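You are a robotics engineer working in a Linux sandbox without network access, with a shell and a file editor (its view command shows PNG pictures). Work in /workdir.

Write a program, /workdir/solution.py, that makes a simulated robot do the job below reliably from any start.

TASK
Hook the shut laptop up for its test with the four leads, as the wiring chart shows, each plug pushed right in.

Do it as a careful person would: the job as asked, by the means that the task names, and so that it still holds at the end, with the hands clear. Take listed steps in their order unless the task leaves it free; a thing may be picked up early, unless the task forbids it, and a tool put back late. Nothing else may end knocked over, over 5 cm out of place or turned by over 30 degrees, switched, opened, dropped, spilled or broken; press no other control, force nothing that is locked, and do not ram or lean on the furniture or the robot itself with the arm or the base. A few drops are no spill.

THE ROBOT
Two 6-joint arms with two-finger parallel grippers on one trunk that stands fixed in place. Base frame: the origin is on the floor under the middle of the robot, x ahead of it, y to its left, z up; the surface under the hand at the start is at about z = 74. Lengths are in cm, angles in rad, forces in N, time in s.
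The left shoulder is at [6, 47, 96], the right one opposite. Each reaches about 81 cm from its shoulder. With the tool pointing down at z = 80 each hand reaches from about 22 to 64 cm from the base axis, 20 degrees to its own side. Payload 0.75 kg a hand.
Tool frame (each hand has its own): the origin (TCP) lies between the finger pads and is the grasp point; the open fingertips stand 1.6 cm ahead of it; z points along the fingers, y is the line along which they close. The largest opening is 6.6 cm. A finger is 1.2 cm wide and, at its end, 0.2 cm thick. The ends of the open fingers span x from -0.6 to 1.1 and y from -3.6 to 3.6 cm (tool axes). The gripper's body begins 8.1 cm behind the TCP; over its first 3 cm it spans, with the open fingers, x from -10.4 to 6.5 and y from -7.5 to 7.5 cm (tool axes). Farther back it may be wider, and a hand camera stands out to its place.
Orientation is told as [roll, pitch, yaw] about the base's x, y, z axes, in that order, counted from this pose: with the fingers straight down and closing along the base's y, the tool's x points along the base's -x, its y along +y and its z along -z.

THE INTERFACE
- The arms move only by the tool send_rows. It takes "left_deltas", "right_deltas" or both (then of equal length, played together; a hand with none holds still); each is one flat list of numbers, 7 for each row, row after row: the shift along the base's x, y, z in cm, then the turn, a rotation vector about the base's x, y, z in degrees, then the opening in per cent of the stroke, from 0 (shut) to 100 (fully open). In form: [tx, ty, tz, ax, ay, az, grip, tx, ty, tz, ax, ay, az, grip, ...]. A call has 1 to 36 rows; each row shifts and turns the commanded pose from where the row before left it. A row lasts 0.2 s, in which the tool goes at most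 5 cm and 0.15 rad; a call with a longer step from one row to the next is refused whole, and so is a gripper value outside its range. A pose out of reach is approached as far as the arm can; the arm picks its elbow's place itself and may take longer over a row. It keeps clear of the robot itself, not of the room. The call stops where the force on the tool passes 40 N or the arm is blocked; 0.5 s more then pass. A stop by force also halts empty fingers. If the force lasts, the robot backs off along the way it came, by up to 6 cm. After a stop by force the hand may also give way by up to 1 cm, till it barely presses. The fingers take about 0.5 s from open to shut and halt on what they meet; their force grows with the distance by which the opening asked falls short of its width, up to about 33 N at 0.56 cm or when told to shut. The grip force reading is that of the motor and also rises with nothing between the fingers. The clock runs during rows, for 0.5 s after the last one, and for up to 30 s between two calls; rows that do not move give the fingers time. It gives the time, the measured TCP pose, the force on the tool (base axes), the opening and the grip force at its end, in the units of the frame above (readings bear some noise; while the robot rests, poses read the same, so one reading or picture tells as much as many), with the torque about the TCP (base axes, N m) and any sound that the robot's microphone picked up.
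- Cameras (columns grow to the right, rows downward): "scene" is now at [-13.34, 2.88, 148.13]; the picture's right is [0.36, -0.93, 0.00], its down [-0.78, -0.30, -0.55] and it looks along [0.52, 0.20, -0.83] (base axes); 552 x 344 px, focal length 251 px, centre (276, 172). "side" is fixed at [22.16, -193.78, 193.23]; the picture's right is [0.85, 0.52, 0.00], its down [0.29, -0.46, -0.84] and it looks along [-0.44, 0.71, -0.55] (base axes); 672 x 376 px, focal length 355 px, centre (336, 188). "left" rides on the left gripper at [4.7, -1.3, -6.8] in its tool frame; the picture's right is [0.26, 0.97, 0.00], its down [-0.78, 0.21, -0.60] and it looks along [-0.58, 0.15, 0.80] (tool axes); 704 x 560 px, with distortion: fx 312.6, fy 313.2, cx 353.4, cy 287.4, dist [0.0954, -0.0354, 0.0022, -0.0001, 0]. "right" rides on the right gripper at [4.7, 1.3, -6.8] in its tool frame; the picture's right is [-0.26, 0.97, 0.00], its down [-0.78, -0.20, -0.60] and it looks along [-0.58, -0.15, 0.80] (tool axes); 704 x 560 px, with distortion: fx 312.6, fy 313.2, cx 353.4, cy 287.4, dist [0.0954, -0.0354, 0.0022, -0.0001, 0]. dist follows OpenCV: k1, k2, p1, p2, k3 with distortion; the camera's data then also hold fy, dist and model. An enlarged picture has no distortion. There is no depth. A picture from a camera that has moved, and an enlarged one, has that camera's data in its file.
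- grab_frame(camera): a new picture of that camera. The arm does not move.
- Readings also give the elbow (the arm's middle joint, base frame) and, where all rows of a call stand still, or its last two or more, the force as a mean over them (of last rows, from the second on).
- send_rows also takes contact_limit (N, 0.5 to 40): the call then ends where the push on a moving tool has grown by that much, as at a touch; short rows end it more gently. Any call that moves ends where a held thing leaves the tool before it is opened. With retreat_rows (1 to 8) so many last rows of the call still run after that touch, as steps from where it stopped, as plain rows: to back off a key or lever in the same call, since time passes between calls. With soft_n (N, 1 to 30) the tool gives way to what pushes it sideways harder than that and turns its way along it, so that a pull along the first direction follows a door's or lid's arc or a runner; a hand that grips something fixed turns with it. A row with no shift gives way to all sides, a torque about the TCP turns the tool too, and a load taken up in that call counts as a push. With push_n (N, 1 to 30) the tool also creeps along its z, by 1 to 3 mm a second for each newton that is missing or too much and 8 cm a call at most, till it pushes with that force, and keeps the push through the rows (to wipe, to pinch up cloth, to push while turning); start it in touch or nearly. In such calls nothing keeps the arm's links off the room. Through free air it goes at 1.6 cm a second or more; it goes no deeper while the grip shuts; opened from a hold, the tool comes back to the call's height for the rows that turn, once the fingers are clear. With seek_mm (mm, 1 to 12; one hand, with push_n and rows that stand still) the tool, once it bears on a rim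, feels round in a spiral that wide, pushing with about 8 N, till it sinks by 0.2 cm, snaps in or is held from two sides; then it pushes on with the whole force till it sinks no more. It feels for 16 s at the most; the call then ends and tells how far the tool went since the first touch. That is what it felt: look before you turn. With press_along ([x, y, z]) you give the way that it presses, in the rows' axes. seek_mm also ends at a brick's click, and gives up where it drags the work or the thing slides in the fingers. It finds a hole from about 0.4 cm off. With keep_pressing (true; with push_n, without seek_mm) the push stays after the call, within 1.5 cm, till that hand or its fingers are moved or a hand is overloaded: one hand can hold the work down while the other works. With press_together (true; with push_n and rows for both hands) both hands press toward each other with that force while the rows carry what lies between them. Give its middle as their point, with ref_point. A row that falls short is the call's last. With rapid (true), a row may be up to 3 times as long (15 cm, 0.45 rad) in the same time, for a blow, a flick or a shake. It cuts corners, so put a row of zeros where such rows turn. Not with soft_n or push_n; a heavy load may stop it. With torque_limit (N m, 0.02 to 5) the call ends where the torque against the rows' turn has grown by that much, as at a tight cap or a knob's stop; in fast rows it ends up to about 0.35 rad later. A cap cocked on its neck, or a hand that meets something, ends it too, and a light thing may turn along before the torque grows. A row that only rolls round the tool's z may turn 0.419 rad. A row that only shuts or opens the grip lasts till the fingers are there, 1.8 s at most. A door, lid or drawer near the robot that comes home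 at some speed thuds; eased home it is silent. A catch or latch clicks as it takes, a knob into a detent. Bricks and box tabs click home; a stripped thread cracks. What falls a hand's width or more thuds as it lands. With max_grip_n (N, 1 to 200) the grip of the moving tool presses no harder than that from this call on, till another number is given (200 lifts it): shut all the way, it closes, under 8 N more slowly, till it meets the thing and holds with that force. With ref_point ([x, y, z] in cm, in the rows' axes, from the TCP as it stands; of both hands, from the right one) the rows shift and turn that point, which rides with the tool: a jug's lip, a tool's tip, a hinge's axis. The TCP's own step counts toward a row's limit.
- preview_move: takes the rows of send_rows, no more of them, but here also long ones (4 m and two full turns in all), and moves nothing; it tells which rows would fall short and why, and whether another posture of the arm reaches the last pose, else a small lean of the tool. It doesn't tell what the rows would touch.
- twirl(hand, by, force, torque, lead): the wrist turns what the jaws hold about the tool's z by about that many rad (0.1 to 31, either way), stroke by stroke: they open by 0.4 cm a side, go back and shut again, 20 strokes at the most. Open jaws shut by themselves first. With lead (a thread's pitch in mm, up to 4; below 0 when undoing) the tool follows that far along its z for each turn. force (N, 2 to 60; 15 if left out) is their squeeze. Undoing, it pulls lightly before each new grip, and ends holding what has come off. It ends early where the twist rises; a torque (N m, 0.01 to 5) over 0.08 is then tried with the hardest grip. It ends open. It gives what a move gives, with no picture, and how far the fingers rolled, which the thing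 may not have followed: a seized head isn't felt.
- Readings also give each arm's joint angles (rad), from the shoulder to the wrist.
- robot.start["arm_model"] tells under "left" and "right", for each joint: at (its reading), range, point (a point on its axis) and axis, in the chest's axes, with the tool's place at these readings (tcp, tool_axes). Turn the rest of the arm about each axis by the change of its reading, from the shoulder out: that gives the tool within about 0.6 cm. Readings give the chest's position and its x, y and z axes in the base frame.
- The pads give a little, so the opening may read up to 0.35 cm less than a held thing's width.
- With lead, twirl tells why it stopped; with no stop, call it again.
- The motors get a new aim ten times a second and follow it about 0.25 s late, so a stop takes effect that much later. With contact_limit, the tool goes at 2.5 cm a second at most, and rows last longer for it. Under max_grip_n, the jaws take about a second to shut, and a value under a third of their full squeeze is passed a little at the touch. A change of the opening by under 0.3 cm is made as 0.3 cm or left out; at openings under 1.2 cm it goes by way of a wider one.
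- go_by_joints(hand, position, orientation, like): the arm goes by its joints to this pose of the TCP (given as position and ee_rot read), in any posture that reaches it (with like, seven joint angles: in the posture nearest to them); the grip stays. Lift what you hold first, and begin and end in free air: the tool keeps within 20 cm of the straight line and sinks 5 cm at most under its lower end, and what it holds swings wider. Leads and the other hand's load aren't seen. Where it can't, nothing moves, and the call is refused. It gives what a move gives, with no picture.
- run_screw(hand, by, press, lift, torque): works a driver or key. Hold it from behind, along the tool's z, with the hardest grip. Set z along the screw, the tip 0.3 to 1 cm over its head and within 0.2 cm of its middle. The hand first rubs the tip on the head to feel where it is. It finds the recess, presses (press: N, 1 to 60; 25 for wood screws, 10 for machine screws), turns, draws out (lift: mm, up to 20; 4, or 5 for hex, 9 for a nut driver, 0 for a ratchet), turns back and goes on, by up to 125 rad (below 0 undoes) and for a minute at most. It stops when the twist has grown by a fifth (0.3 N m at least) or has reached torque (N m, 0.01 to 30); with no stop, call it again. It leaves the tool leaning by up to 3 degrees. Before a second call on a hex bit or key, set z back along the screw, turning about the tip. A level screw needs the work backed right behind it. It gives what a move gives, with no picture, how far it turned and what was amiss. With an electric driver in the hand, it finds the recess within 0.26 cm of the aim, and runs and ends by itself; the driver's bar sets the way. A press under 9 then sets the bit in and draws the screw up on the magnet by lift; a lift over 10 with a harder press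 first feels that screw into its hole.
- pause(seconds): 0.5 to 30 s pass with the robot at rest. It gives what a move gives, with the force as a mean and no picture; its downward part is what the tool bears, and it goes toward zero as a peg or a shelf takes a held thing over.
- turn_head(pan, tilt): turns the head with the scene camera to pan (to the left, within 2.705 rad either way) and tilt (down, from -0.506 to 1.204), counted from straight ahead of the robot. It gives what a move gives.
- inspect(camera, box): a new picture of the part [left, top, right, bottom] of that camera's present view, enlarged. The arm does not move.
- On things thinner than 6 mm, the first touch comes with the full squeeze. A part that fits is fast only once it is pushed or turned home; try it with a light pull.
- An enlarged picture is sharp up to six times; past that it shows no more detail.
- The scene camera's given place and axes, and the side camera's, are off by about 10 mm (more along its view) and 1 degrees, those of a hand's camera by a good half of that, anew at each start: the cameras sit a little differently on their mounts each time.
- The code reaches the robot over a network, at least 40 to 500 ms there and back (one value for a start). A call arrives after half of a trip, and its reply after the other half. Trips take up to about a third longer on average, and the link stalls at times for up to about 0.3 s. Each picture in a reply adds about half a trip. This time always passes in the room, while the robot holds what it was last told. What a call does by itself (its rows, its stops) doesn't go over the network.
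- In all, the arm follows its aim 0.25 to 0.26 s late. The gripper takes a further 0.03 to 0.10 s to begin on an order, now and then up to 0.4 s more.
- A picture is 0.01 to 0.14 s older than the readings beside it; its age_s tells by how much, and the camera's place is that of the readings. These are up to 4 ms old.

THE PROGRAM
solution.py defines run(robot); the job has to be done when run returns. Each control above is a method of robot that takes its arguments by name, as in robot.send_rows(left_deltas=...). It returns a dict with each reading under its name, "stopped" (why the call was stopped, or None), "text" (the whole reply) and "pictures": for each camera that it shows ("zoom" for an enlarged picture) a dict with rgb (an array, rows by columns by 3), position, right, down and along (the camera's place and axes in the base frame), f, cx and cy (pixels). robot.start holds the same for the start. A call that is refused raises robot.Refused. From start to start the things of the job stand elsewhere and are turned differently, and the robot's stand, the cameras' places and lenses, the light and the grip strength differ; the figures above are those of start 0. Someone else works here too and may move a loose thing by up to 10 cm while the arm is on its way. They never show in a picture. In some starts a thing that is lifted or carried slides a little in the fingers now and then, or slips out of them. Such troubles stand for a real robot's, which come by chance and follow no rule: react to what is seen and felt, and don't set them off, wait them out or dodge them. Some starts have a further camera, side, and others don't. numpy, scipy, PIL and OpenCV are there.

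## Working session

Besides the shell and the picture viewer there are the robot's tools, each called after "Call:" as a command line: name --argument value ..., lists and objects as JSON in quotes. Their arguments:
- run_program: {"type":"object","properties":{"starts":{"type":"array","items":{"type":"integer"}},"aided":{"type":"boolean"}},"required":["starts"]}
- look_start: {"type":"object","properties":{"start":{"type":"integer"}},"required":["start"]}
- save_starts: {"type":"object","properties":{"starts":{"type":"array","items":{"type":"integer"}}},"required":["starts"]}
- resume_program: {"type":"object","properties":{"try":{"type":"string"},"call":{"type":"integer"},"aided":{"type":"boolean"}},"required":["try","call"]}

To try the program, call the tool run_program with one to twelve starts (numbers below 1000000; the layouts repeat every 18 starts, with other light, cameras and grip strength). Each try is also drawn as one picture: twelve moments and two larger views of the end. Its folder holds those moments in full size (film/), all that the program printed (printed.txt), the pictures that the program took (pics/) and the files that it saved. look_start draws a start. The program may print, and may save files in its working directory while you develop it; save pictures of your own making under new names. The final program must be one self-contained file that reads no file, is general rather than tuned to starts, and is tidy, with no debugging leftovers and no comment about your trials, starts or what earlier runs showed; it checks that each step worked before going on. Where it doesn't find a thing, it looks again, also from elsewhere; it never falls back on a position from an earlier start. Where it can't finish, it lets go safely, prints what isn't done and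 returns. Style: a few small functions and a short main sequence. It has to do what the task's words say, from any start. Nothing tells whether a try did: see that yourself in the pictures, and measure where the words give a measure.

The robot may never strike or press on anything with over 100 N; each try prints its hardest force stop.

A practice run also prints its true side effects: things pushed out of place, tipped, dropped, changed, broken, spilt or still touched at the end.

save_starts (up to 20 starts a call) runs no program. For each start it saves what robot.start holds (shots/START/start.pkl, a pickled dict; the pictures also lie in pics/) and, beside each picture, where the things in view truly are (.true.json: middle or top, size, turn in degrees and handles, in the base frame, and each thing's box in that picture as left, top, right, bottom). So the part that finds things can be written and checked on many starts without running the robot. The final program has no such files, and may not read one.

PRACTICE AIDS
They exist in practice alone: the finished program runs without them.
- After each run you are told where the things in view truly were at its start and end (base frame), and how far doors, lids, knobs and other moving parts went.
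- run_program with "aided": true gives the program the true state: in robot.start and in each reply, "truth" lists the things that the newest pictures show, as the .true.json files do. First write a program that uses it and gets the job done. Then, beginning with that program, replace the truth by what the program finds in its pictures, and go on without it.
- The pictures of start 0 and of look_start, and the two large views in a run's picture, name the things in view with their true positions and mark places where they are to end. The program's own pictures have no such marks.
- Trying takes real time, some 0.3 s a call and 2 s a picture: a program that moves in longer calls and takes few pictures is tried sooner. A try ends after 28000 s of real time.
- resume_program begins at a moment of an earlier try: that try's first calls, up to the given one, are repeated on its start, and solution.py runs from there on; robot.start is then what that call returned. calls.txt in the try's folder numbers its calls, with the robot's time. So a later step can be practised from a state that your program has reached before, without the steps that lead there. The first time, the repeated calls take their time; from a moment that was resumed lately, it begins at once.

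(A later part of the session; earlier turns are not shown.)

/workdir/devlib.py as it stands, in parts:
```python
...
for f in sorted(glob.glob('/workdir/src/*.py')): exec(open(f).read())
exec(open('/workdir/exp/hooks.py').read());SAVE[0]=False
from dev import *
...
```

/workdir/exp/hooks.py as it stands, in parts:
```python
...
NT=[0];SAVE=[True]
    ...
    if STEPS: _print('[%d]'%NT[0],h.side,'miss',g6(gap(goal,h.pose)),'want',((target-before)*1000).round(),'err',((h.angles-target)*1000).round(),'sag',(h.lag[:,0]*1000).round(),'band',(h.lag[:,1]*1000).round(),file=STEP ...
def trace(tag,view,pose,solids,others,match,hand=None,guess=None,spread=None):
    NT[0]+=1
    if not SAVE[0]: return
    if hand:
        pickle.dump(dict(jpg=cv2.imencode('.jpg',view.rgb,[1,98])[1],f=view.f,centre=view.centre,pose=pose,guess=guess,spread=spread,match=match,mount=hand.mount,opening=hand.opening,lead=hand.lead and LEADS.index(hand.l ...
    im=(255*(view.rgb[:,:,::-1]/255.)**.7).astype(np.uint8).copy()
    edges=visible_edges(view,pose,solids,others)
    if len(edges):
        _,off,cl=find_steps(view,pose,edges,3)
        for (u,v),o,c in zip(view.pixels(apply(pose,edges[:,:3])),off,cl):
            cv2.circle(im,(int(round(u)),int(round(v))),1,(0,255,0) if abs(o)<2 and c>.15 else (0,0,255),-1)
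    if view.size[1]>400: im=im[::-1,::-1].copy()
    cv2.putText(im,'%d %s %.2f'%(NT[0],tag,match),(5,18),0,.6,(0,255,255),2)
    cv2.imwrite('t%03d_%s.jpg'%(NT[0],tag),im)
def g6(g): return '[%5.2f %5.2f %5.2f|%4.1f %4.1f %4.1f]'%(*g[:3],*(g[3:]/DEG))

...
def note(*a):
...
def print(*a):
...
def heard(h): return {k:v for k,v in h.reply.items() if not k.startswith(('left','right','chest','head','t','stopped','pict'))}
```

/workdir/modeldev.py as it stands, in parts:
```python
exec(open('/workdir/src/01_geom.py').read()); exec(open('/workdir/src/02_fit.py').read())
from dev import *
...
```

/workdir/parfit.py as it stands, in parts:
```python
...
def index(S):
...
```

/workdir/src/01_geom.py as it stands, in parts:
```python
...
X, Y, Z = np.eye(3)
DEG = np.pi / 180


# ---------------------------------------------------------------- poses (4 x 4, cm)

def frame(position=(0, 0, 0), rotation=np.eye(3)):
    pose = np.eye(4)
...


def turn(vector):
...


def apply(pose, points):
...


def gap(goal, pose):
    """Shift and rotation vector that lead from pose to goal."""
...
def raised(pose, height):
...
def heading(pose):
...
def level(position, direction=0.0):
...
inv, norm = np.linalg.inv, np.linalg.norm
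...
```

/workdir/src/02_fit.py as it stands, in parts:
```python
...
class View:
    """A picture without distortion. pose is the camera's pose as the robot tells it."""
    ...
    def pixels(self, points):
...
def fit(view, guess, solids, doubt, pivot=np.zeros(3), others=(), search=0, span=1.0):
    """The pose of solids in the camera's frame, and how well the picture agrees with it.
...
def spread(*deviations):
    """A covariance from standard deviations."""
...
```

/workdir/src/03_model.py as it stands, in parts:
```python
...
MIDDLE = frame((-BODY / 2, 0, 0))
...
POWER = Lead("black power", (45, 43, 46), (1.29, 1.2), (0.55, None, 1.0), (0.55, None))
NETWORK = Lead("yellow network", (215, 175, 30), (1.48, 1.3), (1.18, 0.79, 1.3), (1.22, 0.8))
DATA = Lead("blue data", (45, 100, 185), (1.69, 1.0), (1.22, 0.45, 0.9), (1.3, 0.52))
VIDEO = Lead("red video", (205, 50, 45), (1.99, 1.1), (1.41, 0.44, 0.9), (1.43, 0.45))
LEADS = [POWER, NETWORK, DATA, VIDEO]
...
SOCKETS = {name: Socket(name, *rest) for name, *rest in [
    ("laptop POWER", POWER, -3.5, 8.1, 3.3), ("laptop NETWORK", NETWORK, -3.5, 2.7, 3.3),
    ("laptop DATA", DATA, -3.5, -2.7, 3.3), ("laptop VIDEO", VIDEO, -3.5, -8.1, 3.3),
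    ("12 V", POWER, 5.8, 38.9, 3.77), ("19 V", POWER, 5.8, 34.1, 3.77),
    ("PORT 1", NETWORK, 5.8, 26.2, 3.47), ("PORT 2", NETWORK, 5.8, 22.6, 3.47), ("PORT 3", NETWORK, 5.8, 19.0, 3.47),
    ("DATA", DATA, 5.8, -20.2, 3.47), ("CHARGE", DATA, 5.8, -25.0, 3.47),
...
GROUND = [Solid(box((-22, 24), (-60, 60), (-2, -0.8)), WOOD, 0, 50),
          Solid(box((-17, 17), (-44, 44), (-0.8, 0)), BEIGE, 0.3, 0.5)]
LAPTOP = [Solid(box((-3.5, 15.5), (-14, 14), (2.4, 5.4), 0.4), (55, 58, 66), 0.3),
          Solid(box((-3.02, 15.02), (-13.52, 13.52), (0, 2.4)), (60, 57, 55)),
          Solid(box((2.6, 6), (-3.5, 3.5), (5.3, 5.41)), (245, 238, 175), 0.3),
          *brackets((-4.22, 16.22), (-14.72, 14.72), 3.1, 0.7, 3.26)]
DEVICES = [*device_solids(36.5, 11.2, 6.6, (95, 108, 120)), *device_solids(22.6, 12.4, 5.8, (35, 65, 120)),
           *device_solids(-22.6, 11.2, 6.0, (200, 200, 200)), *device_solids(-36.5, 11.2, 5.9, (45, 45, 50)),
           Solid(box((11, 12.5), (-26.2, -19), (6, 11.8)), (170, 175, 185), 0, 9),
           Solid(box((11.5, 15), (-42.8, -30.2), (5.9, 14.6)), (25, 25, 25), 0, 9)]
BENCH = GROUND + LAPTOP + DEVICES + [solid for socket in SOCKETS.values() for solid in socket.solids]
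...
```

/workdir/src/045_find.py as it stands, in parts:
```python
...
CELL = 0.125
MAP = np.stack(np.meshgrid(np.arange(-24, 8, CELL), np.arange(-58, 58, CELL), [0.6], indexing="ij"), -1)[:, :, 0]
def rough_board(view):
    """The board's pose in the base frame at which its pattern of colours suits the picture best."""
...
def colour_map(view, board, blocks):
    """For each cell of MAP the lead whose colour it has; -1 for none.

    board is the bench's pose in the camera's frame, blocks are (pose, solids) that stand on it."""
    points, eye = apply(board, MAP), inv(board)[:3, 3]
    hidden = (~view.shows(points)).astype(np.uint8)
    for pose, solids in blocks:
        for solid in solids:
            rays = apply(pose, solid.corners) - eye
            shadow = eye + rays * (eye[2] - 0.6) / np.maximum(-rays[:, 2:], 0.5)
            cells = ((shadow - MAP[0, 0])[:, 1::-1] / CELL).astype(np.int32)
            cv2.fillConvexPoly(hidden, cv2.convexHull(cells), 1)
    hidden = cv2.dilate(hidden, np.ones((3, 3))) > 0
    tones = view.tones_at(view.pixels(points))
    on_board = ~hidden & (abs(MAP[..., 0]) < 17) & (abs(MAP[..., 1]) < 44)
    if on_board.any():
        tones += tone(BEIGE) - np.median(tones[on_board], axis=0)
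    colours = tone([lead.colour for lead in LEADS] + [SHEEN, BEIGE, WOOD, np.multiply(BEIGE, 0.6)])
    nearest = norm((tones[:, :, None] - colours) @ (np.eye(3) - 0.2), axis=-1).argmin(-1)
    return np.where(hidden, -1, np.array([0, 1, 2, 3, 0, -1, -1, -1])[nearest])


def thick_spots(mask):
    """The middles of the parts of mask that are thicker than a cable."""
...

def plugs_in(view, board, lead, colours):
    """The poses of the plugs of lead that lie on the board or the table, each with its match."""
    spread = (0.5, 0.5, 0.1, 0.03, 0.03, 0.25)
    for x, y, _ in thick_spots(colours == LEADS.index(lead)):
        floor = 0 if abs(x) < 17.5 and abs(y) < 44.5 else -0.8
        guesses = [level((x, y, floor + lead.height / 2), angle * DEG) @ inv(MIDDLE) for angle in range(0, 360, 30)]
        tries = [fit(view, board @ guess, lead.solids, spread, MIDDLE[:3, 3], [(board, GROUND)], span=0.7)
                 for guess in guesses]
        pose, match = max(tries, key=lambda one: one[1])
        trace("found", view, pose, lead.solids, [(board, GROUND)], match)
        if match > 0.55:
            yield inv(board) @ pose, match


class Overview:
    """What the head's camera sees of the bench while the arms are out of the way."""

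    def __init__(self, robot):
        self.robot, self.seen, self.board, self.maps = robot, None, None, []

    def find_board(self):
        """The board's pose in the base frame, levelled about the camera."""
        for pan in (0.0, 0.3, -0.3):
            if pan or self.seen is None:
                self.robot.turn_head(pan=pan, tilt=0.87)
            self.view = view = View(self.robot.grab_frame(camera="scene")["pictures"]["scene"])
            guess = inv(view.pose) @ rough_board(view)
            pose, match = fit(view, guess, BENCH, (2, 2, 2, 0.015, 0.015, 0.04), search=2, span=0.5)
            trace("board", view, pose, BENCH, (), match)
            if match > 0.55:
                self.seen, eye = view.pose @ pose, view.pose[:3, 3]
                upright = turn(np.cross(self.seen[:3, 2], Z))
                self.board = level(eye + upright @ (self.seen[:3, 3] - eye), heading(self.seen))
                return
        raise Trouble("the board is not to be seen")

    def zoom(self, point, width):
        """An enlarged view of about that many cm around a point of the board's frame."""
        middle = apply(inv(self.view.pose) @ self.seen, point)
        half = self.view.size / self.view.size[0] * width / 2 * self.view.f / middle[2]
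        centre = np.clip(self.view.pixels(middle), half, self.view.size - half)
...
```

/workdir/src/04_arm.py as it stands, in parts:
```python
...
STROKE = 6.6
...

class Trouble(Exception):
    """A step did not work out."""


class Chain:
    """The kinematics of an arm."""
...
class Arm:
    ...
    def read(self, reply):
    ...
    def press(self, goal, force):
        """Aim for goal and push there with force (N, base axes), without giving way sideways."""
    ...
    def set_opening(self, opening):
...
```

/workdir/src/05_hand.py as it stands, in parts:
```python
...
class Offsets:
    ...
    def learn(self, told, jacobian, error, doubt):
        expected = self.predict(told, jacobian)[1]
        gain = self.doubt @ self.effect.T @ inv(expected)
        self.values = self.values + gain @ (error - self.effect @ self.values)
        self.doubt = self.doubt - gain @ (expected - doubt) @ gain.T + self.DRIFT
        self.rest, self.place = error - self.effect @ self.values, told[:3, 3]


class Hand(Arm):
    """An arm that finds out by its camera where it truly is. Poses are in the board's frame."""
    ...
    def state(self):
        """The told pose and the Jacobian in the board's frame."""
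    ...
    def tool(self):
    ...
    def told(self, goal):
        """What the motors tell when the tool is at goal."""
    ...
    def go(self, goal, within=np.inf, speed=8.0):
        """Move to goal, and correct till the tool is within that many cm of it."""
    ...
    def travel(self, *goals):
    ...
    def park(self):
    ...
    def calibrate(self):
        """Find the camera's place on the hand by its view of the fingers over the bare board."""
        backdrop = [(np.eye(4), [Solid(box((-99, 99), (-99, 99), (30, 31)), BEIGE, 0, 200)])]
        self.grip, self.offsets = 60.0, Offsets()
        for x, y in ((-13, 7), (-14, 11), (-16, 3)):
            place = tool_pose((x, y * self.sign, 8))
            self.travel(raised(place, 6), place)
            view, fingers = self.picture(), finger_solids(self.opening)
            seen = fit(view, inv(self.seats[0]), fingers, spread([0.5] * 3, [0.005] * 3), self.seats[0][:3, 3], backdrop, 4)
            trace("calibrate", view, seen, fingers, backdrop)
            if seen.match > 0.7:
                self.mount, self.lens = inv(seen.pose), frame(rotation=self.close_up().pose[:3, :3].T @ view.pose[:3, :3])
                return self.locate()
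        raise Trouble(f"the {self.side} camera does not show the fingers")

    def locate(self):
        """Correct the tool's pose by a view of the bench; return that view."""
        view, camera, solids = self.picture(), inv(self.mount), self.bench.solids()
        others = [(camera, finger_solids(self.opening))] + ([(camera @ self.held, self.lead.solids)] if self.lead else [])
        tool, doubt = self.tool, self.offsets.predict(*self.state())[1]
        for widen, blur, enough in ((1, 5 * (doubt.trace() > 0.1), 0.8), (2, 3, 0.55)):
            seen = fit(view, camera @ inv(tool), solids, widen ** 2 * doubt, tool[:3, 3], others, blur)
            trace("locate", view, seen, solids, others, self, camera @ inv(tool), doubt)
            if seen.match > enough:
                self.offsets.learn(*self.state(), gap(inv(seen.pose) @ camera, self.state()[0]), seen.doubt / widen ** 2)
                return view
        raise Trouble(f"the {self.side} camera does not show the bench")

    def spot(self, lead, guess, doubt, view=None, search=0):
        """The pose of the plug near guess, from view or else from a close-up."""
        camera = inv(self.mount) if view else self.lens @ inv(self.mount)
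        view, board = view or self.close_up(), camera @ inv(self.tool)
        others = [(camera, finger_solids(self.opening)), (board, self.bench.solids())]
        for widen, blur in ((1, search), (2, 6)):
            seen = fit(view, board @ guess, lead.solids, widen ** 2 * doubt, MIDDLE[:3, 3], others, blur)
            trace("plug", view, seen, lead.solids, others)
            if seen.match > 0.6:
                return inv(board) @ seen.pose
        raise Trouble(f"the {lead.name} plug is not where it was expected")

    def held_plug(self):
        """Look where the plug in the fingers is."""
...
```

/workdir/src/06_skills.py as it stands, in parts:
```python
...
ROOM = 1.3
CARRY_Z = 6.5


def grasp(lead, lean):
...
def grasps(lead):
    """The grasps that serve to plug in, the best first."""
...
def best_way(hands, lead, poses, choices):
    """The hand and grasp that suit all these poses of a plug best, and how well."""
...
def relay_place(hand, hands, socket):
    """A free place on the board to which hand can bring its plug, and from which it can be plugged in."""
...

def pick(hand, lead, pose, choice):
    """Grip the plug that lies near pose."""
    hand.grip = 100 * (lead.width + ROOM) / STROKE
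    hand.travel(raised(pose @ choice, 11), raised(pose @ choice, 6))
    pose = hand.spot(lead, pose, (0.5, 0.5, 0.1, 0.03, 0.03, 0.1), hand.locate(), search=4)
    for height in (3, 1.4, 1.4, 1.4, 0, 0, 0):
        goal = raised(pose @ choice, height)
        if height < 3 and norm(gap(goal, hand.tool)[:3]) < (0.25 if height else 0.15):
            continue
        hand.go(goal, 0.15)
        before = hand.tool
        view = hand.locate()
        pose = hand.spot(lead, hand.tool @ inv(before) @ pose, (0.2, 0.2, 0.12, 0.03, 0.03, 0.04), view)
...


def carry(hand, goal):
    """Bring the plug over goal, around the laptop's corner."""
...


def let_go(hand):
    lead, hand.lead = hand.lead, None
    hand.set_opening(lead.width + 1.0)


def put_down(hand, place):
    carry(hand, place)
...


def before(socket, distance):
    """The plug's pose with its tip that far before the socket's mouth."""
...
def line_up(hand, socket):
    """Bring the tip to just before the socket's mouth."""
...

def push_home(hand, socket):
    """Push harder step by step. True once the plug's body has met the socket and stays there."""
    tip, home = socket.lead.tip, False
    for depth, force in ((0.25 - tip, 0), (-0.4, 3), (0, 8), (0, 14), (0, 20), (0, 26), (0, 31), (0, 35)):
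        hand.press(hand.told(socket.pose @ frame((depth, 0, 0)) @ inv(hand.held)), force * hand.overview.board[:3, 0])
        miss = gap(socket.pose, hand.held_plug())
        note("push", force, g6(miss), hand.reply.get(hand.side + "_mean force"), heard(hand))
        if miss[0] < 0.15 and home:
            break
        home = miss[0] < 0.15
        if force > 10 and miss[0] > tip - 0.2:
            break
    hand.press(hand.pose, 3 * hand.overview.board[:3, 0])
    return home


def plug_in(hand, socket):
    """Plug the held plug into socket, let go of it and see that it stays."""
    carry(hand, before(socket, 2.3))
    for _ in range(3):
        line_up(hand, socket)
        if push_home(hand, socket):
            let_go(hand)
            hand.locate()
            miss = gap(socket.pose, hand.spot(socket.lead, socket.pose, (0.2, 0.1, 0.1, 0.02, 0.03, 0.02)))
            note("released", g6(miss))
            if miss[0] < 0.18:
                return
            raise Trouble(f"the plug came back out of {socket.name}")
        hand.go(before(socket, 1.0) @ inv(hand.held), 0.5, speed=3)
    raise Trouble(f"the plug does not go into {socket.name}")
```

View /workdir/v/a.jpg

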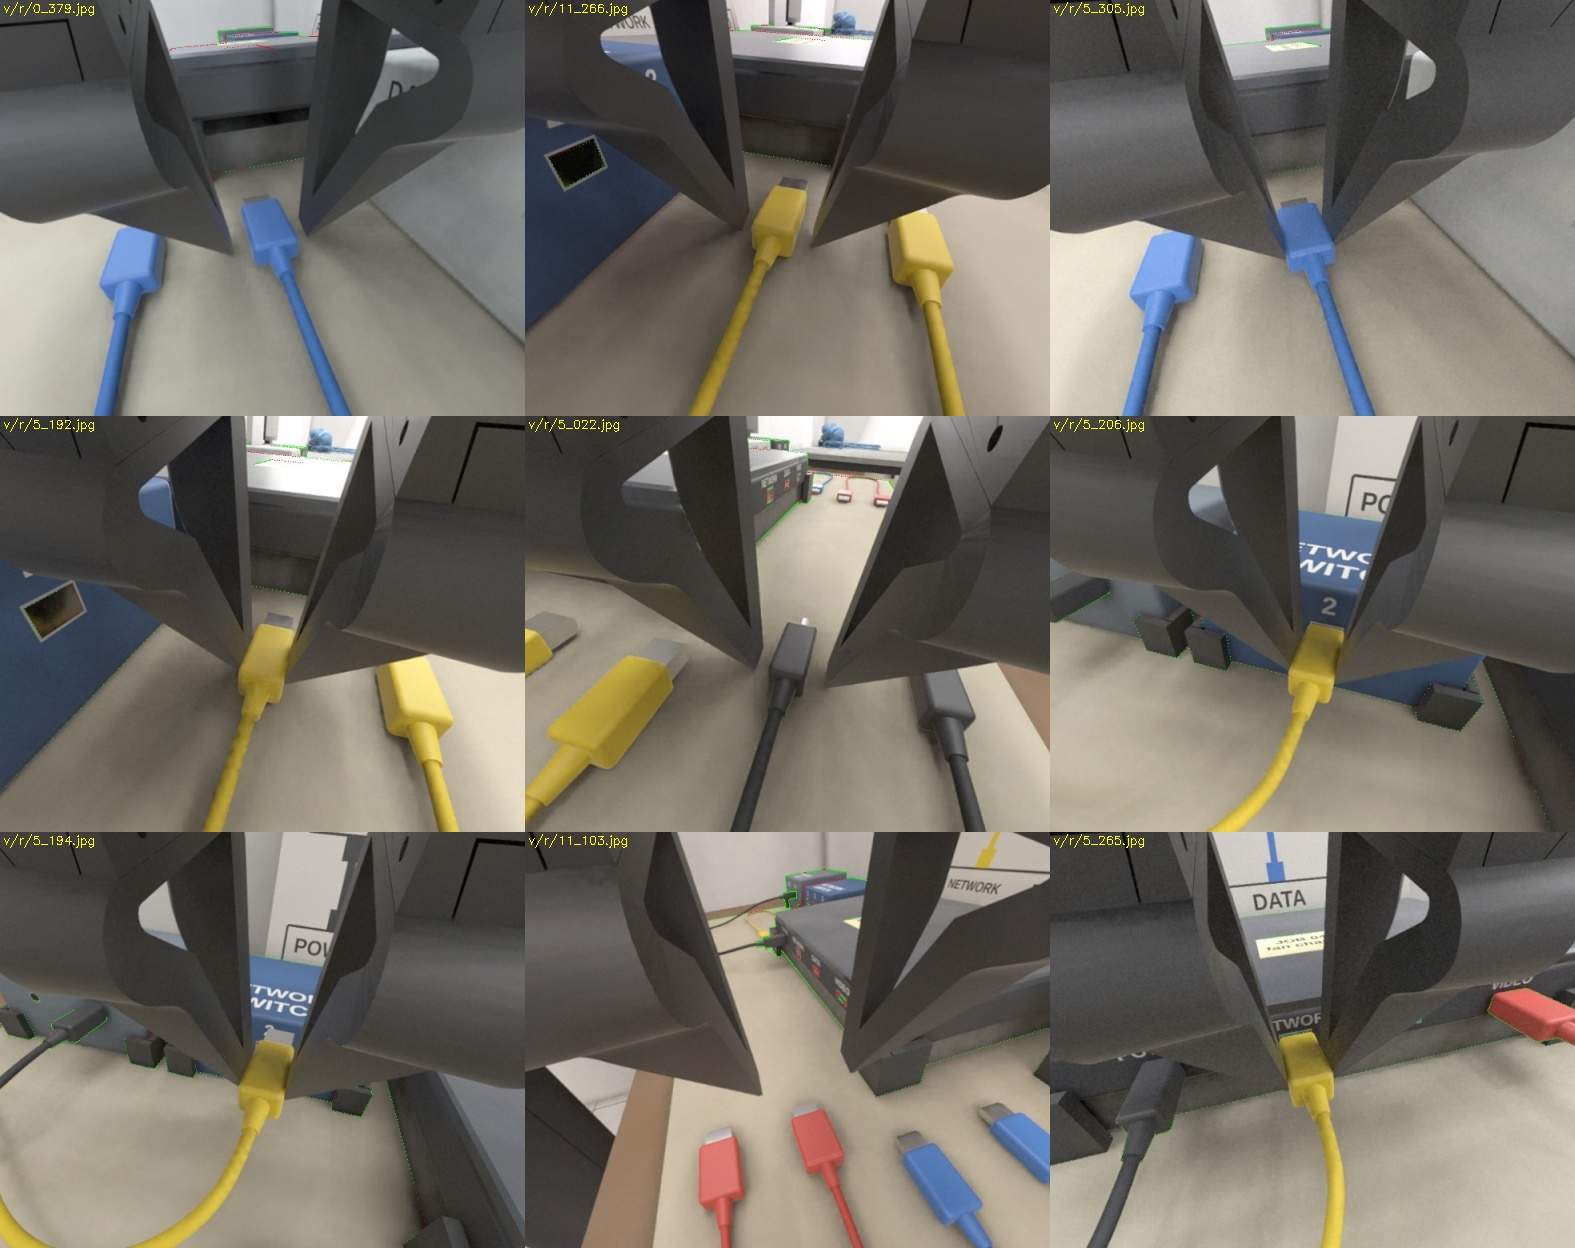

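```bash
cd /workdir && git init -q 2>/dev/null; git add -A src exp build.py >/dev/null 2>&1; git -c user.name=a -c user.email=a@b commit -qm wip; mv src/045_find.py src/035_find.py; python3 - <<'E'
def sub(f,a,b):
    s=open(f).read();assert a in s,(f,a);open(f,'w').write(s.replace(a,b))
f='src/035_find.py'
s=open(f).read()
a=s.index('def plugs_in(')
s=s[:a]+'''def plugs_in(view, board, lead, colours):
    """The plugs of lead that lie on the board or the table."""
    doubt = spread(0.5, 0.5, 0.1, 0.03, 0.03, 0.25)
    for x, y, _ in thick_spots(colours == LEADS.index(lead)):
        floor = 0 if abs(x) < 17.5 and abs(y) < 44.5 else -0.8
        guesses = [level((x, y, floor + lead.height / 2), angle * DEG) @ inv(MIDDLE) for angle in range(0, 360, 30)]
        tries = [fit(view, board @ guess, lead.solids, doubt, MIDDLE[:3, 3], [(board, GROUND)], span=0.7) for guess in guesses]
        seen = max(tries, key=lambda one: one.match)
        trace("found", view, seen, lead.solids, [(board, GROUND)])
        if seen.match > 0.55:
            yield seen._replace(pose=inv(board) @ seen.pose)


class Bench:
    """What is known of the bench, and what the head's camera sees of it while the arms are parked."""

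    def __init__(self, robot):
        self.robot, self.board, self.plugged = robot, None, []

    def solids(self):
        return BENCH + [solid for socket in self.plugged for solid in socket.plug]

    def look(self):
        """Find the board. Its pose in the base frame is levelled about the camera."""
        for pan in (0.0, 0.3, -0.3):
            self.robot.turn_head(pan=pan, tilt=0.87)
            self.view = view = View(self.robot.grab_frame(camera="scene")["pictures"]["scene"])
            guess = inv(view.pose) @ rough_board(view)
            seen = fit(view, guess, BENCH, spread(2, 2, 2, 0.015, 0.015, 0.04), search=2, span=0.5)
            trace("board", view, seen, BENCH, ())
            if seen.match > 0.55:
                self.seen, eye = view.pose @ seen.pose, view.pose[:3, 3]
                upright = turn(np.cross(self.seen[:3, 2], Z))
                board = level(eye + upright @ (self.seen[:3, 3] - eye), heading(self.seen))
                if self.board is None or norm(gap(board, self.board) * (1, 1, 0, 0, 0, 40)) > 1.5:
                    note("board", board[:3, 3], heading(board))
                    self.board = board
                return
        raise Trouble("the board is not to be seen")

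    def zoom(self, point, width):
        """An enlarged view of about that many cm around a point, and the board's pose in it."""
        middle = apply(inv(self.view.pose) @ self.seen, point)
        half = self.view.size / self.view.size[0] * width / 2 * self.view.f / middle[2]
        centre = np.clip(self.view.pixels(middle), half, self.view.size - half)
        corners = np.r_[centre - half, centre + half].astype(int).tolist()
        view = View(self.robot.inspect(camera="scene", box=corners)["pictures"]["zoom"])
        seen = fit(view, inv(view.pose) @ self.seen, self.solids(), spread([0.3] * 3, [0.005] * 3), point, search=4)
        trace("zoom", view, seen, self.solids(), ())
        return view, seen.pose

    def plug_in(self, socket):
        """The pose of the plug that sticks in socket, be it only with its tip; None if there is none."""
        lead = socket.lead
        view, board = self.zoom(apply(socket.pose, (-2, 0, -1)), 32)
        doubt = spread(0.3, 0.05, 0.05, 0.01, 0.06, 0.04)
        tries = [fit(view, board @ socket.pose @ frame((-out, 0, 0)), lead.solids, doubt, others=[(board, BENCH)], span=0.4)
                 for out in (0, 0.4, 0.8)]
        seen = max(tries, key=lambda one: one.match)
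        trace("socket", view, seen, lead.solids, [(board, BENCH)])
        note("socket", socket.name, "%.2f" % seen.match, g6(gap(socket.pose, inv(board) @ seen.pose)))
        return inv(board) @ seen.pose if seen.match > 0.6 else None

    def loose_plugs(self, lead):
        """The poses of the loose plugs of lead, the clearest first."""
        blocks = LAPTOP + DEVICES + [solid for socket in self.plugged for solid in socket.plug]
        self.clutter, found = np.zeros(MAP.shape[:2], bool), []
        for y in (31, 0, -31):
            view, board = self.zoom(np.array([-5, y, 0]), 48)
            colours = colour_map(view, board, blocks)
            self.clutter |= (colours >= 0) & (colours != LEADS.index(lead))
            found += plugs_in(view, board, lead, colours)
        poses = []
        for seen in sorted(found, key=lambda one: -one.match):
            if all(norm(gap(seen.pose @ MIDDLE, other @ MIDDLE)[:3]) > 1.3 for other in poses):
                poses.append(seen.pose)
        return poses[:2 - sum(socket.lead is lead for socket in self.plugged)]

    def clutter_at(self, pose):
        """How many square cm of other leads lie where a plug at pose and the fingers would be."""
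        local = apply(inv(pose), MAP[self.clutter])
        return ((abs(local[:, 0] + 1.3) < 3) & (abs(local[:, 1]) < 2.2)).sum() * CELL ** 2
'''
s=s.replace('''    for pose, solids in blocks:
        for solid in solids:
            rays = apply(pose, solid.corners) - eye
            shadow = eye + rays * (eye[2] - 0.6) / np.maximum(-rays[:, 2:], 0.5)
            cells = ((shadow - MAP[0, 0])[:, 1::-1] / CELL).astype(np.int32)
            cv2.fillConvexPoly(hidden, cv2.convexHull(cells), 1)
''','''    for solid in blocks:
        rays = solid.corners - eye
        shadow = eye + rays * (eye[2] - 0.6) / np.maximum(-rays[:, 2:], 0.5)
        cells = ((shadow - MAP[0, 0])[:, 1::-1] / CELL).astype(np.int32)
        cv2.fillConvexPoly(hidden, cv2.convexHull(cells), 1)
''').replace('blocks are (pose, solids) that stand on it','blocks are solids that stand on it')
open(f,'w').write(s)
sub('src/04_arm.py','''class Trouble(Exception):
    """A step did not work out."""


''','')
sub('src/01_geom.py','DEG = np.pi / 180\n','''DEG = np.pi / 180


class Trouble(Exception):
    """A step did not work out."""
''')
f='src/05_hand.py'
s=open(f).read()
a=s.index('        for widen, blur, enough in');b=s.index('    def spot(')
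s=s[:a]+'''        seen = fit(view, camera @ inv(tool), solids, doubt, tool[:3, 3], others, 5 * (doubt.trace() > 0.1))
        if seen.match < 0.7:
            wider = fit(view, camera @ inv(tool), solids, 9 * doubt, tool[:3, 3], others, 4)
            seen = wider if wider.match > max(seen.match + 0.2, 0.75) else seen
        trace("locate", view, seen, solids, others, self, camera @ inv(tool), doubt)
        if seen.match < 0.45:
            raise Trouble(f"the {self.side} camera does not show the bench")
        self.offsets.learn(*self.state(), gap(inv(seen.pose) @ camera, self.state()[0]), seen.doubt)
        return view

'''+s[b:]
s=s.replace('''        gain = self.doubt @ self.effect.T @ inv(expected)
        self.values = self.values + gain @ (error - self.effect @ self.values)
        self.doubt = self.doubt - gain @ (expected - doubt) @ gain.T + self.DRIFT
''','''        gain = self.doubt @ self.effect.T @ inv(expected + doubt)
        self.values = self.values + gain @ (error - self.effect @ self.values)
        self.doubt = self.doubt - gain @ self.effect @ self.doubt + self.DRIFT
''')
s=s.replace('''        for widen, blur in ((1, search), (2, 6)):''','''        for widen, blur in ((1, search), (2, 6), (4, 8)):''')
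s=s.replace('''        self.locate()
        pose = self.spot(self.lead, self.tool @ self.held, spread(0.15, 0.07, 0.15, 0.02, 0.05, 0.02))
''','''        return self.see_plug(spread(0.15, 0.07, 0.15, 0.02, 0.05, 0.02))

    def see_plug(self, doubt, search=0):
        self.locate()
        pose = self.spot(self.lead, self.tool @ self.held, doubt, search=search)
''')
open(f,'w').write(s)

f='src/06_skills.py'
s=open(f).read()
s=s.replace('hand.overview.','hand.bench.')
a=s.index('def pick(');b=s.index('def carry(')
s=s[:a]+'''def hover(hand, lead, pose, choice):
    """Go over the plug that lies near pose, and see where it is."""
    hand.grip = 100 * (lead.width + ROOM) / STROKE
    hand.travel(raised(pose @ choice, 11), raised(pose @ choice, 6))
    pose = hand.spot(lead, pose, spread(0.4, 0.4, 0.15, 0.03, 0.05, 0.1), hand.locate(), search=4)
    return come_closer(hand, lead, pose, raised(pose @ choice, 3))


def come_closer(hand, lead, pose, goal):
    hand.go(goal, 0.15)
    return hand.spot(lead, pose, spread(0.2, 0.2, 0.12, 0.03, 0.03, 0.04), hand.locate())


def pick(hand, lead, pose, choice):
    """Grip the plug over which the hand hovers."""
    for height, within in ((1.4, 0.25), (0, 0.15)):
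        for _ in range(3):
            if norm(gap(raised(pose @ choice, height), hand.tool)[:3]) > within:
                pose = come_closer(hand, lead, pose, raised(pose @ choice, height))
    note("pick", g6(gap(pose @ choice, hand.tool)))
    hand.lead, hand.held = lead, inv(hand.tool) @ pose
    hand.held[1, 3] = 0
    hand.set_opening(0)
    hand.held_plug()
    note("held", hand.opening, g6(gap(choice @ hand.held, np.eye(4))))


'''+s[b:]
a=s.index('def let_go(');b=s.index('def put_down(')
s=s[:a]+'''def let_go(hand):
    hand.set_opening(hand.lead.width + 1.0)
    hand.lead = None


'''+s[b:]
a=s.index('def push_home(')
s=s[:a]+'''def push_home(hand, socket):
    """Push harder step by step, till the plug's body meets the socket or its tip proves to be caught."""
    tip, forward = socket.lead.tip, hand.bench.board[:3, 0]
    out = gap(socket.pose, hand.tool @ hand.held)[0]
    for depth, force in ((tip - 0.25, 0), (0.4, 3), (0, 8), (0, 14), (0, 20), (0, 26), (0, 30), (0, 33)):
        if depth and depth > out:
            continue
        hand.press(hand.told(socket.pose @ frame((-depth, 0, 0)) @ inv(hand.held)), force * forward)
        snapped, met = "snap" in str(hand.reply.get("heard")), out < HOME
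        miss = gap(socket.pose, hand.held_plug())
        out = miss[0]
        note("push", force, g6(miss), hand.reply.get(hand.side + "_mean force"), heard(hand))
        if out < HOME and (snapped or met and force > 15) or out > tip - 0.2 and force > 10:
            break
    hand.press(hand.pose, 3 * forward)
    return out < HOME


def release(hand, socket):
    """Let go of the plug in socket, and see that it stays home."""
    pose = hand.tool @ hand.held
    hand.set_opening(socket.lead.width + 1.0)
    hand.held = inv(hand.tool) @ pose
    try:
        miss = gap(socket.pose, hand.see_plug(spread(0.2, 0.15, 0.15, 0.02, 0.03, 0.02)))
    finally:
        hand.lead = None
    note("released", g6(miss))
    if miss[0] > HOME:
        raise Trouble(f"the plug came back out of {socket.name}")


def back_off(hand, socket):
    """Draw the plug straight back till its tip is clear of socket."""
    pose = hand.tool @ hand.held
    hand.go(frame(X * (before(socket, 1.2)[0, 3] - pose[0, 3])) @ hand.tool, 0.4, speed=3)


def insert(hand, socket, started=False):
    """Plug the held plug into socket; started tells that its tip is in there already."""
    for _ in range(3):
        try:
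            if not started:
                line_up(hand, socket)
            if push_home(hand, socket):
                return release(hand, socket)
        except Trouble as trouble:
            if not hand.lead:
                raise
            print(trouble)
        back_off(hand, socket)
        hand.held_plug()
        started = False
    raise Trouble(f"the plug does not go into {socket.name}")
'''
s=s.replace('CARRY_Z = 6.5\n','CARRY_Z = 6.5\nHOME = 0.13\n')
open(f,'w').write(s)

sub('exp/hooks.py','''def trace(tag,view,pose,solids,others,match,hand=None,guess=None,spread=None):
    NT[0]+=1
    if not SAVE[0]: return
    if hand:
        pickle.dump(''','''def trace(tag,view,seen,solids,others,hand=None,guess=None,spread=None):
    NT[0]+=1;pose,match=seen[:2]
    if not SAVE[0]: return
    if hand:
        cam=inv(hand.mount);j=gap(inv(pose)@cam,inv(guess)@cam)
        if match<.6 or norm(j[:3])>.3: note('   locate %.2f sd %.2f jump'%(match,spread[:3,:3].trace()**.5),g6(j))
    if tag=='plug' and match<.7: note('   plug match %.2f'%match)
    if 0:
        pickle.dump(''')
E
cat > src/09_main.py <<'E'


# ---------------------------------------------------------------- the job

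WIRING = ["19 V", "laptop POWER", "IN 2", "laptop VIDEO", "PORT 2", "laptop NETWORK", "DATA", "laptop DATA"]


def clear(hand):
    """Lay down what the hand still holds, and park it."""
    try:
        if hand.lead and hand.opening > 0.6:
            pose = hand.tool @ hand.held
            put_down(hand, level((min(pose[0, 3], -9 if abs(pose[1, 3]) < 18 else 0), pose[1, 3], hand.lead.height / 2)))
    except Trouble as trouble:
        print(trouble)
    if hand.lead:
        let_go(hand)
    hand.park()


def seat(hands, socket, pose):
    """Look closely at the plug that sticks in socket, and push it home if it is not."""
    _, hand, choice = best_way(hands, socket.lead, [socket.pose], grasps(socket.lead))
    try:
        pose = hover(hand, socket.lead, pose, choice)
        note("seat", g6(gap(socket.pose, pose)))
        if gap(socket.pose, pose)[0] > HOME:
            pick(hand, socket.lead, pose, choice)
            insert(hand, socket, started=True)
    finally:
        clear(hand)


def fetch_and_plug(hands, socket):
    """One go at filling socket. False if the plug has only been passed on to where a hand can use it."""
    lead = socket.lead
    poses = hands[0].bench.loose_plugs(lead)
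    note("loose", [(p[:3, 3].round(1).tolist(), round(heading(p) / DEG)) for p in poses])
    if not poses:
        raise Trouble(f"no loose {lead.name} plug is to be seen")
    pose = max(poses, key=lambda pose: pose[0, 3])
    ease, hand, choice = best_way(hands, lead, [pose, socket.pose], grasps(lead))
    if not hand:
        ease, hand, choice = best_way(hands, lead, [pose], grasps(lead))
    if not hand:
        raise Trouble(f"no hand reaches the {lead.name} plug")
    note("way", hand.side, "%.2f" % ease, np.arccos(-choice[2, 2]) / DEG)
    try:
        pick(hand, lead, hover(hand, lead, pose, choice), choice)
        if hand.ease(socket.pose @ inv(hand.held), lead.width) < -0.03:
            put_down(hand, relay_place(hand, hands, socket))
            return False
        carry(hand, before(socket, 2.3))
        insert(hand, socket)
        return True
    finally:
        clear(hand)


def connect(bench, hands, socket):
    for _ in range(6):
        note("==", socket.name)
        try:
            bench.look()
            pose = bench.plug_in(socket)
            if pose is not None:
                seat(hands, socket, pose)
            if pose is not None or fetch_and_plug(hands, socket):
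                return bench.plugged.append(socket)
        except Trouble as trouble:
            print(trouble)


def run(robot):
    bench = Bench(robot)
    hands = [Hand(robot, side, bench) for side in ("left", "right")]
    for hand in hands:
        hand.park()
    bench.look()
    for hand in hands:
        hand.calibrate()
        hand.park()
    sockets = [SOCKETS[name] for name in WIRING]
    for socket in sockets:
        connect(bench, hands, socket)
    bench.look()
    for socket in sockets:
        bench.plug_in(socket)
    print("not done:", [socket.name for socket in sockets if socket not in bench.plugged])
E
python3 build.py exp/hooks.py && python3 -c "import solution"; df -h /workdir | tail -1; du -sh runs
```

```text
/dev/vda        252G  2.8G   79G   4% /
1.2G	runsbash: git: command not found
```

Call:
run_program --starts '[11,0,3]' --aided true

```text
start 11: the program ran to its end; ended at 982 s after 815 calls; force stops 1, the hardest at 40 N; side effects: none; picture: runs/016_start11/film.png
truly, at the start (base frame, cm): black power lead middle [34.6, 26.2, 75.1]; black power plug middle [37.1, 11.4, 75.4], turned -180.0 degrees; black power plug middle [32.1, 11.4, 75.4], turned 180.0 degrees; yellow network lead middle [44.0, 27.9, 75.1]; yellow network plug middle [46.5, 14.8, 75.4], turned 180.0 degrees; yellow network plug middle [41.5, 14.8, 75.4], turned -180.0 degrees; blue data lead middle [44.0, -37.9, 75.0]; blue data plug middle [46.5, -25.0, 75.3], turned 0.0 degrees; blue data plug middle [41.5, -25.0, 75.3], turned 0.0 degrees; red video lead middle [34.6, -36.2, 75.0]; red video plug middle [37.1, -21.5, 75.3], turned 0.0 degrees; red video plug middle [32.1, -21.5, 75.3], turned 0.0 degrees; shut laptop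 middle [51.8, -5.0, 78.7], turned -90.0 degrees; beige work board middle [45.8, -5.0, 76.0], turned -90.0 degrees; network switch middle [56.6, 17.6, 77.7], turned -90.0 degrees; drive dock middle [56.6, -27.6, 80.7], turned -90.0 degrees
truly, at the end (base frame, cm): black power lead middle [33.5, 20.0, 76.2]; black power plug middle [40.7, 3.6, 79.2], turned -96.0 degrees; yellow network lead middle [34.2, 11.4, 76.7]; yellow network plug middle [50.6, 17.5, 78.3], turned -89.0 degrees; yellow network plug middle [40.4, -1.8, 79.2], turned -97.0 degrees; blue data lead middle [32.7, -20.6, 75.6]; blue data plug middle [50.4, -25.2, 78.3], turned -90.0 degrees; blue data plug middle [35.8, -6.7, 75.3], turned -69.0 degrees; red video lead middle [35.3, -31.0, 76.5]; red video plug middle [50.4, -43.8, 78.3], turned -91.0 degrees; red video plug middle [39.2, -12.6, 79.2], turned -97.0 degrees
the left arm was stopped: stopped in row 5 (left hand): the arm was blocked; the commanded pose is now the measured one
the left camera does not show the bench
the left arm was stopped: stopped in row 3 (left hand): the force on the tool passed its limit at 40 N (the readings are from after the stop); the commanded pose is now the measured one
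the yellow network plug is not where it was expected
the left camera does not show the bench
the left camera does not show the bench
the yellow network plug is not where it was expected
the yellow network plug is not where it was expected
the right camera does not show the bench
the right arm was stopped: stopped in row 2 (right hand): the arm was blocked; the commanded pose is now the measured one
the right arm was stopped: stopped in row 1 (right hand): the arm was blocked; the commanded pose is now the measured one
the right camera does not show the bench
the plug does not go into laptop DATA
the blue data plug is not where it was expected
the blue data plug is not where it was expected
the blue data plug is not where it was expected
the blue data plug is not in the fingers
the blue data plug is not where it was expected
not done: ['laptop NETWORK', 'laptop DATA']

start 0: the program ran to its end; ended at 1288 s after 1285 calls; force stops 1, the hardest at 40 N; side effects: none; picture: runs/016_start0/film.png
truly, at the start (base frame, cm): black power lead middle [29.6, 41.2, 75.1]; black power plug middle [32.1, 26.4, 75.4], turned -180.0 degrees; black power plug middle [27.1, 26.4, 75.4], turned 180.0 degrees; yellow network lead middle [39.0, 42.9, 75.1]; yellow network plug middle [41.5, 29.8, 75.4], turned 180.0 degrees; yellow network plug middle [36.5, 29.8, 75.4], turned -180.0 degrees; blue data lead middle [39.0, -22.9, 75.0]; blue data plug middle [41.5, -10.0, 75.3], turned 0.0 degrees; blue data plug middle [36.5, -10.0, 75.3], turned 0.0 degrees; red video lead middle [29.6, -21.2, 75.0]; red video plug middle [32.1, -6.5, 75.3], turned 0.0 degrees; red video plug middle [27.1, -6.5, 75.3], turned 0.0 degrees; shut laptop middle [46.8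, 10.0, 78.7], turned -90.0 degrees; beige work board middle [40.8, 10.0, 76.0], turned -90.0 degrees; network switch middle [51.6, 32.6, 77.7], turned -90.0 degrees; drive dock middle [51.6, -12.6, 80.7], turned -90.0 degrees
truly, at the end (base frame, cm): black power lead middle [29.0, 34.1, 76.0]; black power plug middle [45.5, 44.1, 78.6], turned -89.0 degrees; black power plug middle [36.4, 17.4, 78.3], turned -89.0 degrees; yellow network lead middle [29.7, 24.9, 76.5]; yellow network plug middle [45.7, 32.6, 78.3], turned -89.0 degrees; yellow network plug middle [36.6, 12.0, 78.5], turned -91.0 degrees; blue data lead middle [27.5, -4.7, 75.5]; blue data plug middle [45.6, -10.2, 78.3], turned -90.0 degrees; blue data plug middle [30.9, 7.6, 75.3], turned -86.0 degrees; red video lead middle [31.4, -18.2, 75.8]; red video plug middle [45.6, -28.8, 78.3], turned -92.0 degrees; red video plug middle [35.8, 3.6, 75.4], turned -62.0 degrees; power unit middle [52.0, 46.5, 78.1], turned -90.0 degrees
the right arm was stopped: stopped in row 4 (right hand): the arm was blocked; the commanded pose is now the measured one
the plug does not go into laptop VIDEO
the left arm was stopped: stopped in row 5 (left hand): the arm was blocked; the commanded pose is now the measured one
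the left arm was stopped: stopped in row 3 (left hand): the force on the tool passed its limit at 40 N (the readings are from after the stop); the commanded pose is now the measured one
the left arm was stopped: stopped in row 4 (left hand): the arm was blocked; the commanded pose is now the measured one
the red video plug is not where it was expected
the left arm was stopped: stopped in row 5 (left hand): the arm was blocked; the commanded pose is now the measured one
the red video plug is not where it was expected
the red video plug is not where it was expected
the left arm was stopped: stopped in row 5 (left hand): the arm was blocked; the commanded pose is now the measured one
the red video plug is not where it was expected
the left arm was stopped: stopped in row 4 (left hand): the arm was blocked; the commanded pose is now the measured one
the right arm was stopped: stopped in row 3 (right hand): the arm was blocked; the commanded pose is now the measured one
the right arm was stopped: stopped in row 3 (right hand): the arm was blocked; the commanded pose is now the measured one
the right arm was stopped: stopped in row 3 (right hand): the arm was blocked; the commanded pose is now the measured one
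the plug does not go into laptop DATA
the left camera does not show the bench
the left camera does not show the bench
the left camera does not show the bench
the left camera does not show the bench
the left camera does not show the bench
not done: ['laptop VIDEO', 'laptop DATA']

start 3: the program crashed; ended at 22 s after 10 calls; force stops 0; side effects: none; picture: runs/016_start3/film.png
truly, at the start (base frame, cm): black power lead middle [38.6, 44.0, 75.1]; black power plug middle [41.0, 29.3, 75.4], turned 180.0 degrees; black power plug middle [36.0, 29.3, 75.4], turned 180.0 degrees; yellow network lead middle [48.0, 45.7, 75.1]; yellow network plug middle [50.4, 32.5, 75.4], turned 180.0 degrees; yellow network plug middle [45.4, 32.6, 75.4], turned 180.0 degrees; blue data lead middle [47.5, -20.1, 75.0]; blue data plug middle [50.1, -7.2, 75.3], turned 0.0 degrees; blue data plug middle [45.1, -7.1, 75.3], turned 0.0 degrees; red video lead middle [38.1, -18.3, 75.0]; red video plug middle [40.7, -3.6, 75.3], turned 0.0 degrees; red video plug middle [35.7, -3.6, 75.3], turned 0.0 degrees; shut laptop middle [55.5, 12.7, 78.7], turned -90.0 degrees; beige work board middle [49.5, 12.8, 76.0], turned -90.0 degrees; drive dock middle [60.2, -9.9, 80.7], turned -90.0 degrees; test monitor middle [60.1, -23.8, 82.1], turned -90.0 degrees
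truly, at the end (base frame, cm): black power lead middle [38.6, 44.0, 75.1]; black power plug middle [41.0, 29.3, 75.4], turned 180.0 degrees; black power plug middle [36.0, 29.3, 75.4], turned 180.0 degrees; yellow network lead middle [48.0, 45.7, 75.1]; yellow network plug middle [50.4, 32.5, 75.4], turned 180.0 degrees; yellow network plug middle [45.4, 32.6, 75.4], turned 180.0 degrees; blue data lead middle [47.5, -20.1, 75.0]; blue data plug middle [50.1, -7.2, 75.3], turned 0.0 degrees; blue data plug middle [45.1, -7.1, 75.3], turned 0.0 degrees; red video lead middle [38.1, -18.3, 75.0]; red video plug middle [40.7, -3.6, 75.3], turned 0.0 degrees; red video plug middle [35.7, -3.6, 75.3], turned 0.0 degrees
Traceback (most recent call last):
  File "solution.py", line 1069, in run
    hand.calibrate()
    ~~~~~~~~~~~~~~^^
  File "solution.py", line 769, in calibrate
    self.travel(raised(place, 6), place)
    ~~~~~~~~~~~^^^^^^^^^^^^^^^^^^^^^^^^^
  File "solution.py", line 745, in travel
    self.sweep([self.told(goal) for goal in goals], 9 if self.lead else 20)
    ~~~~~~~~~~^^^^^^^^^^^^^^^^^^^^^^^^^^^^^^^^^^^^^^^^^^^^^^^^^^^^^^^^^^^^^
  File "solution.py", line 627, in sweep
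    raise Trouble(f"the {self.side} arm does not reach that far")
<run_path>.Trouble: the right arm does not reach that far
```

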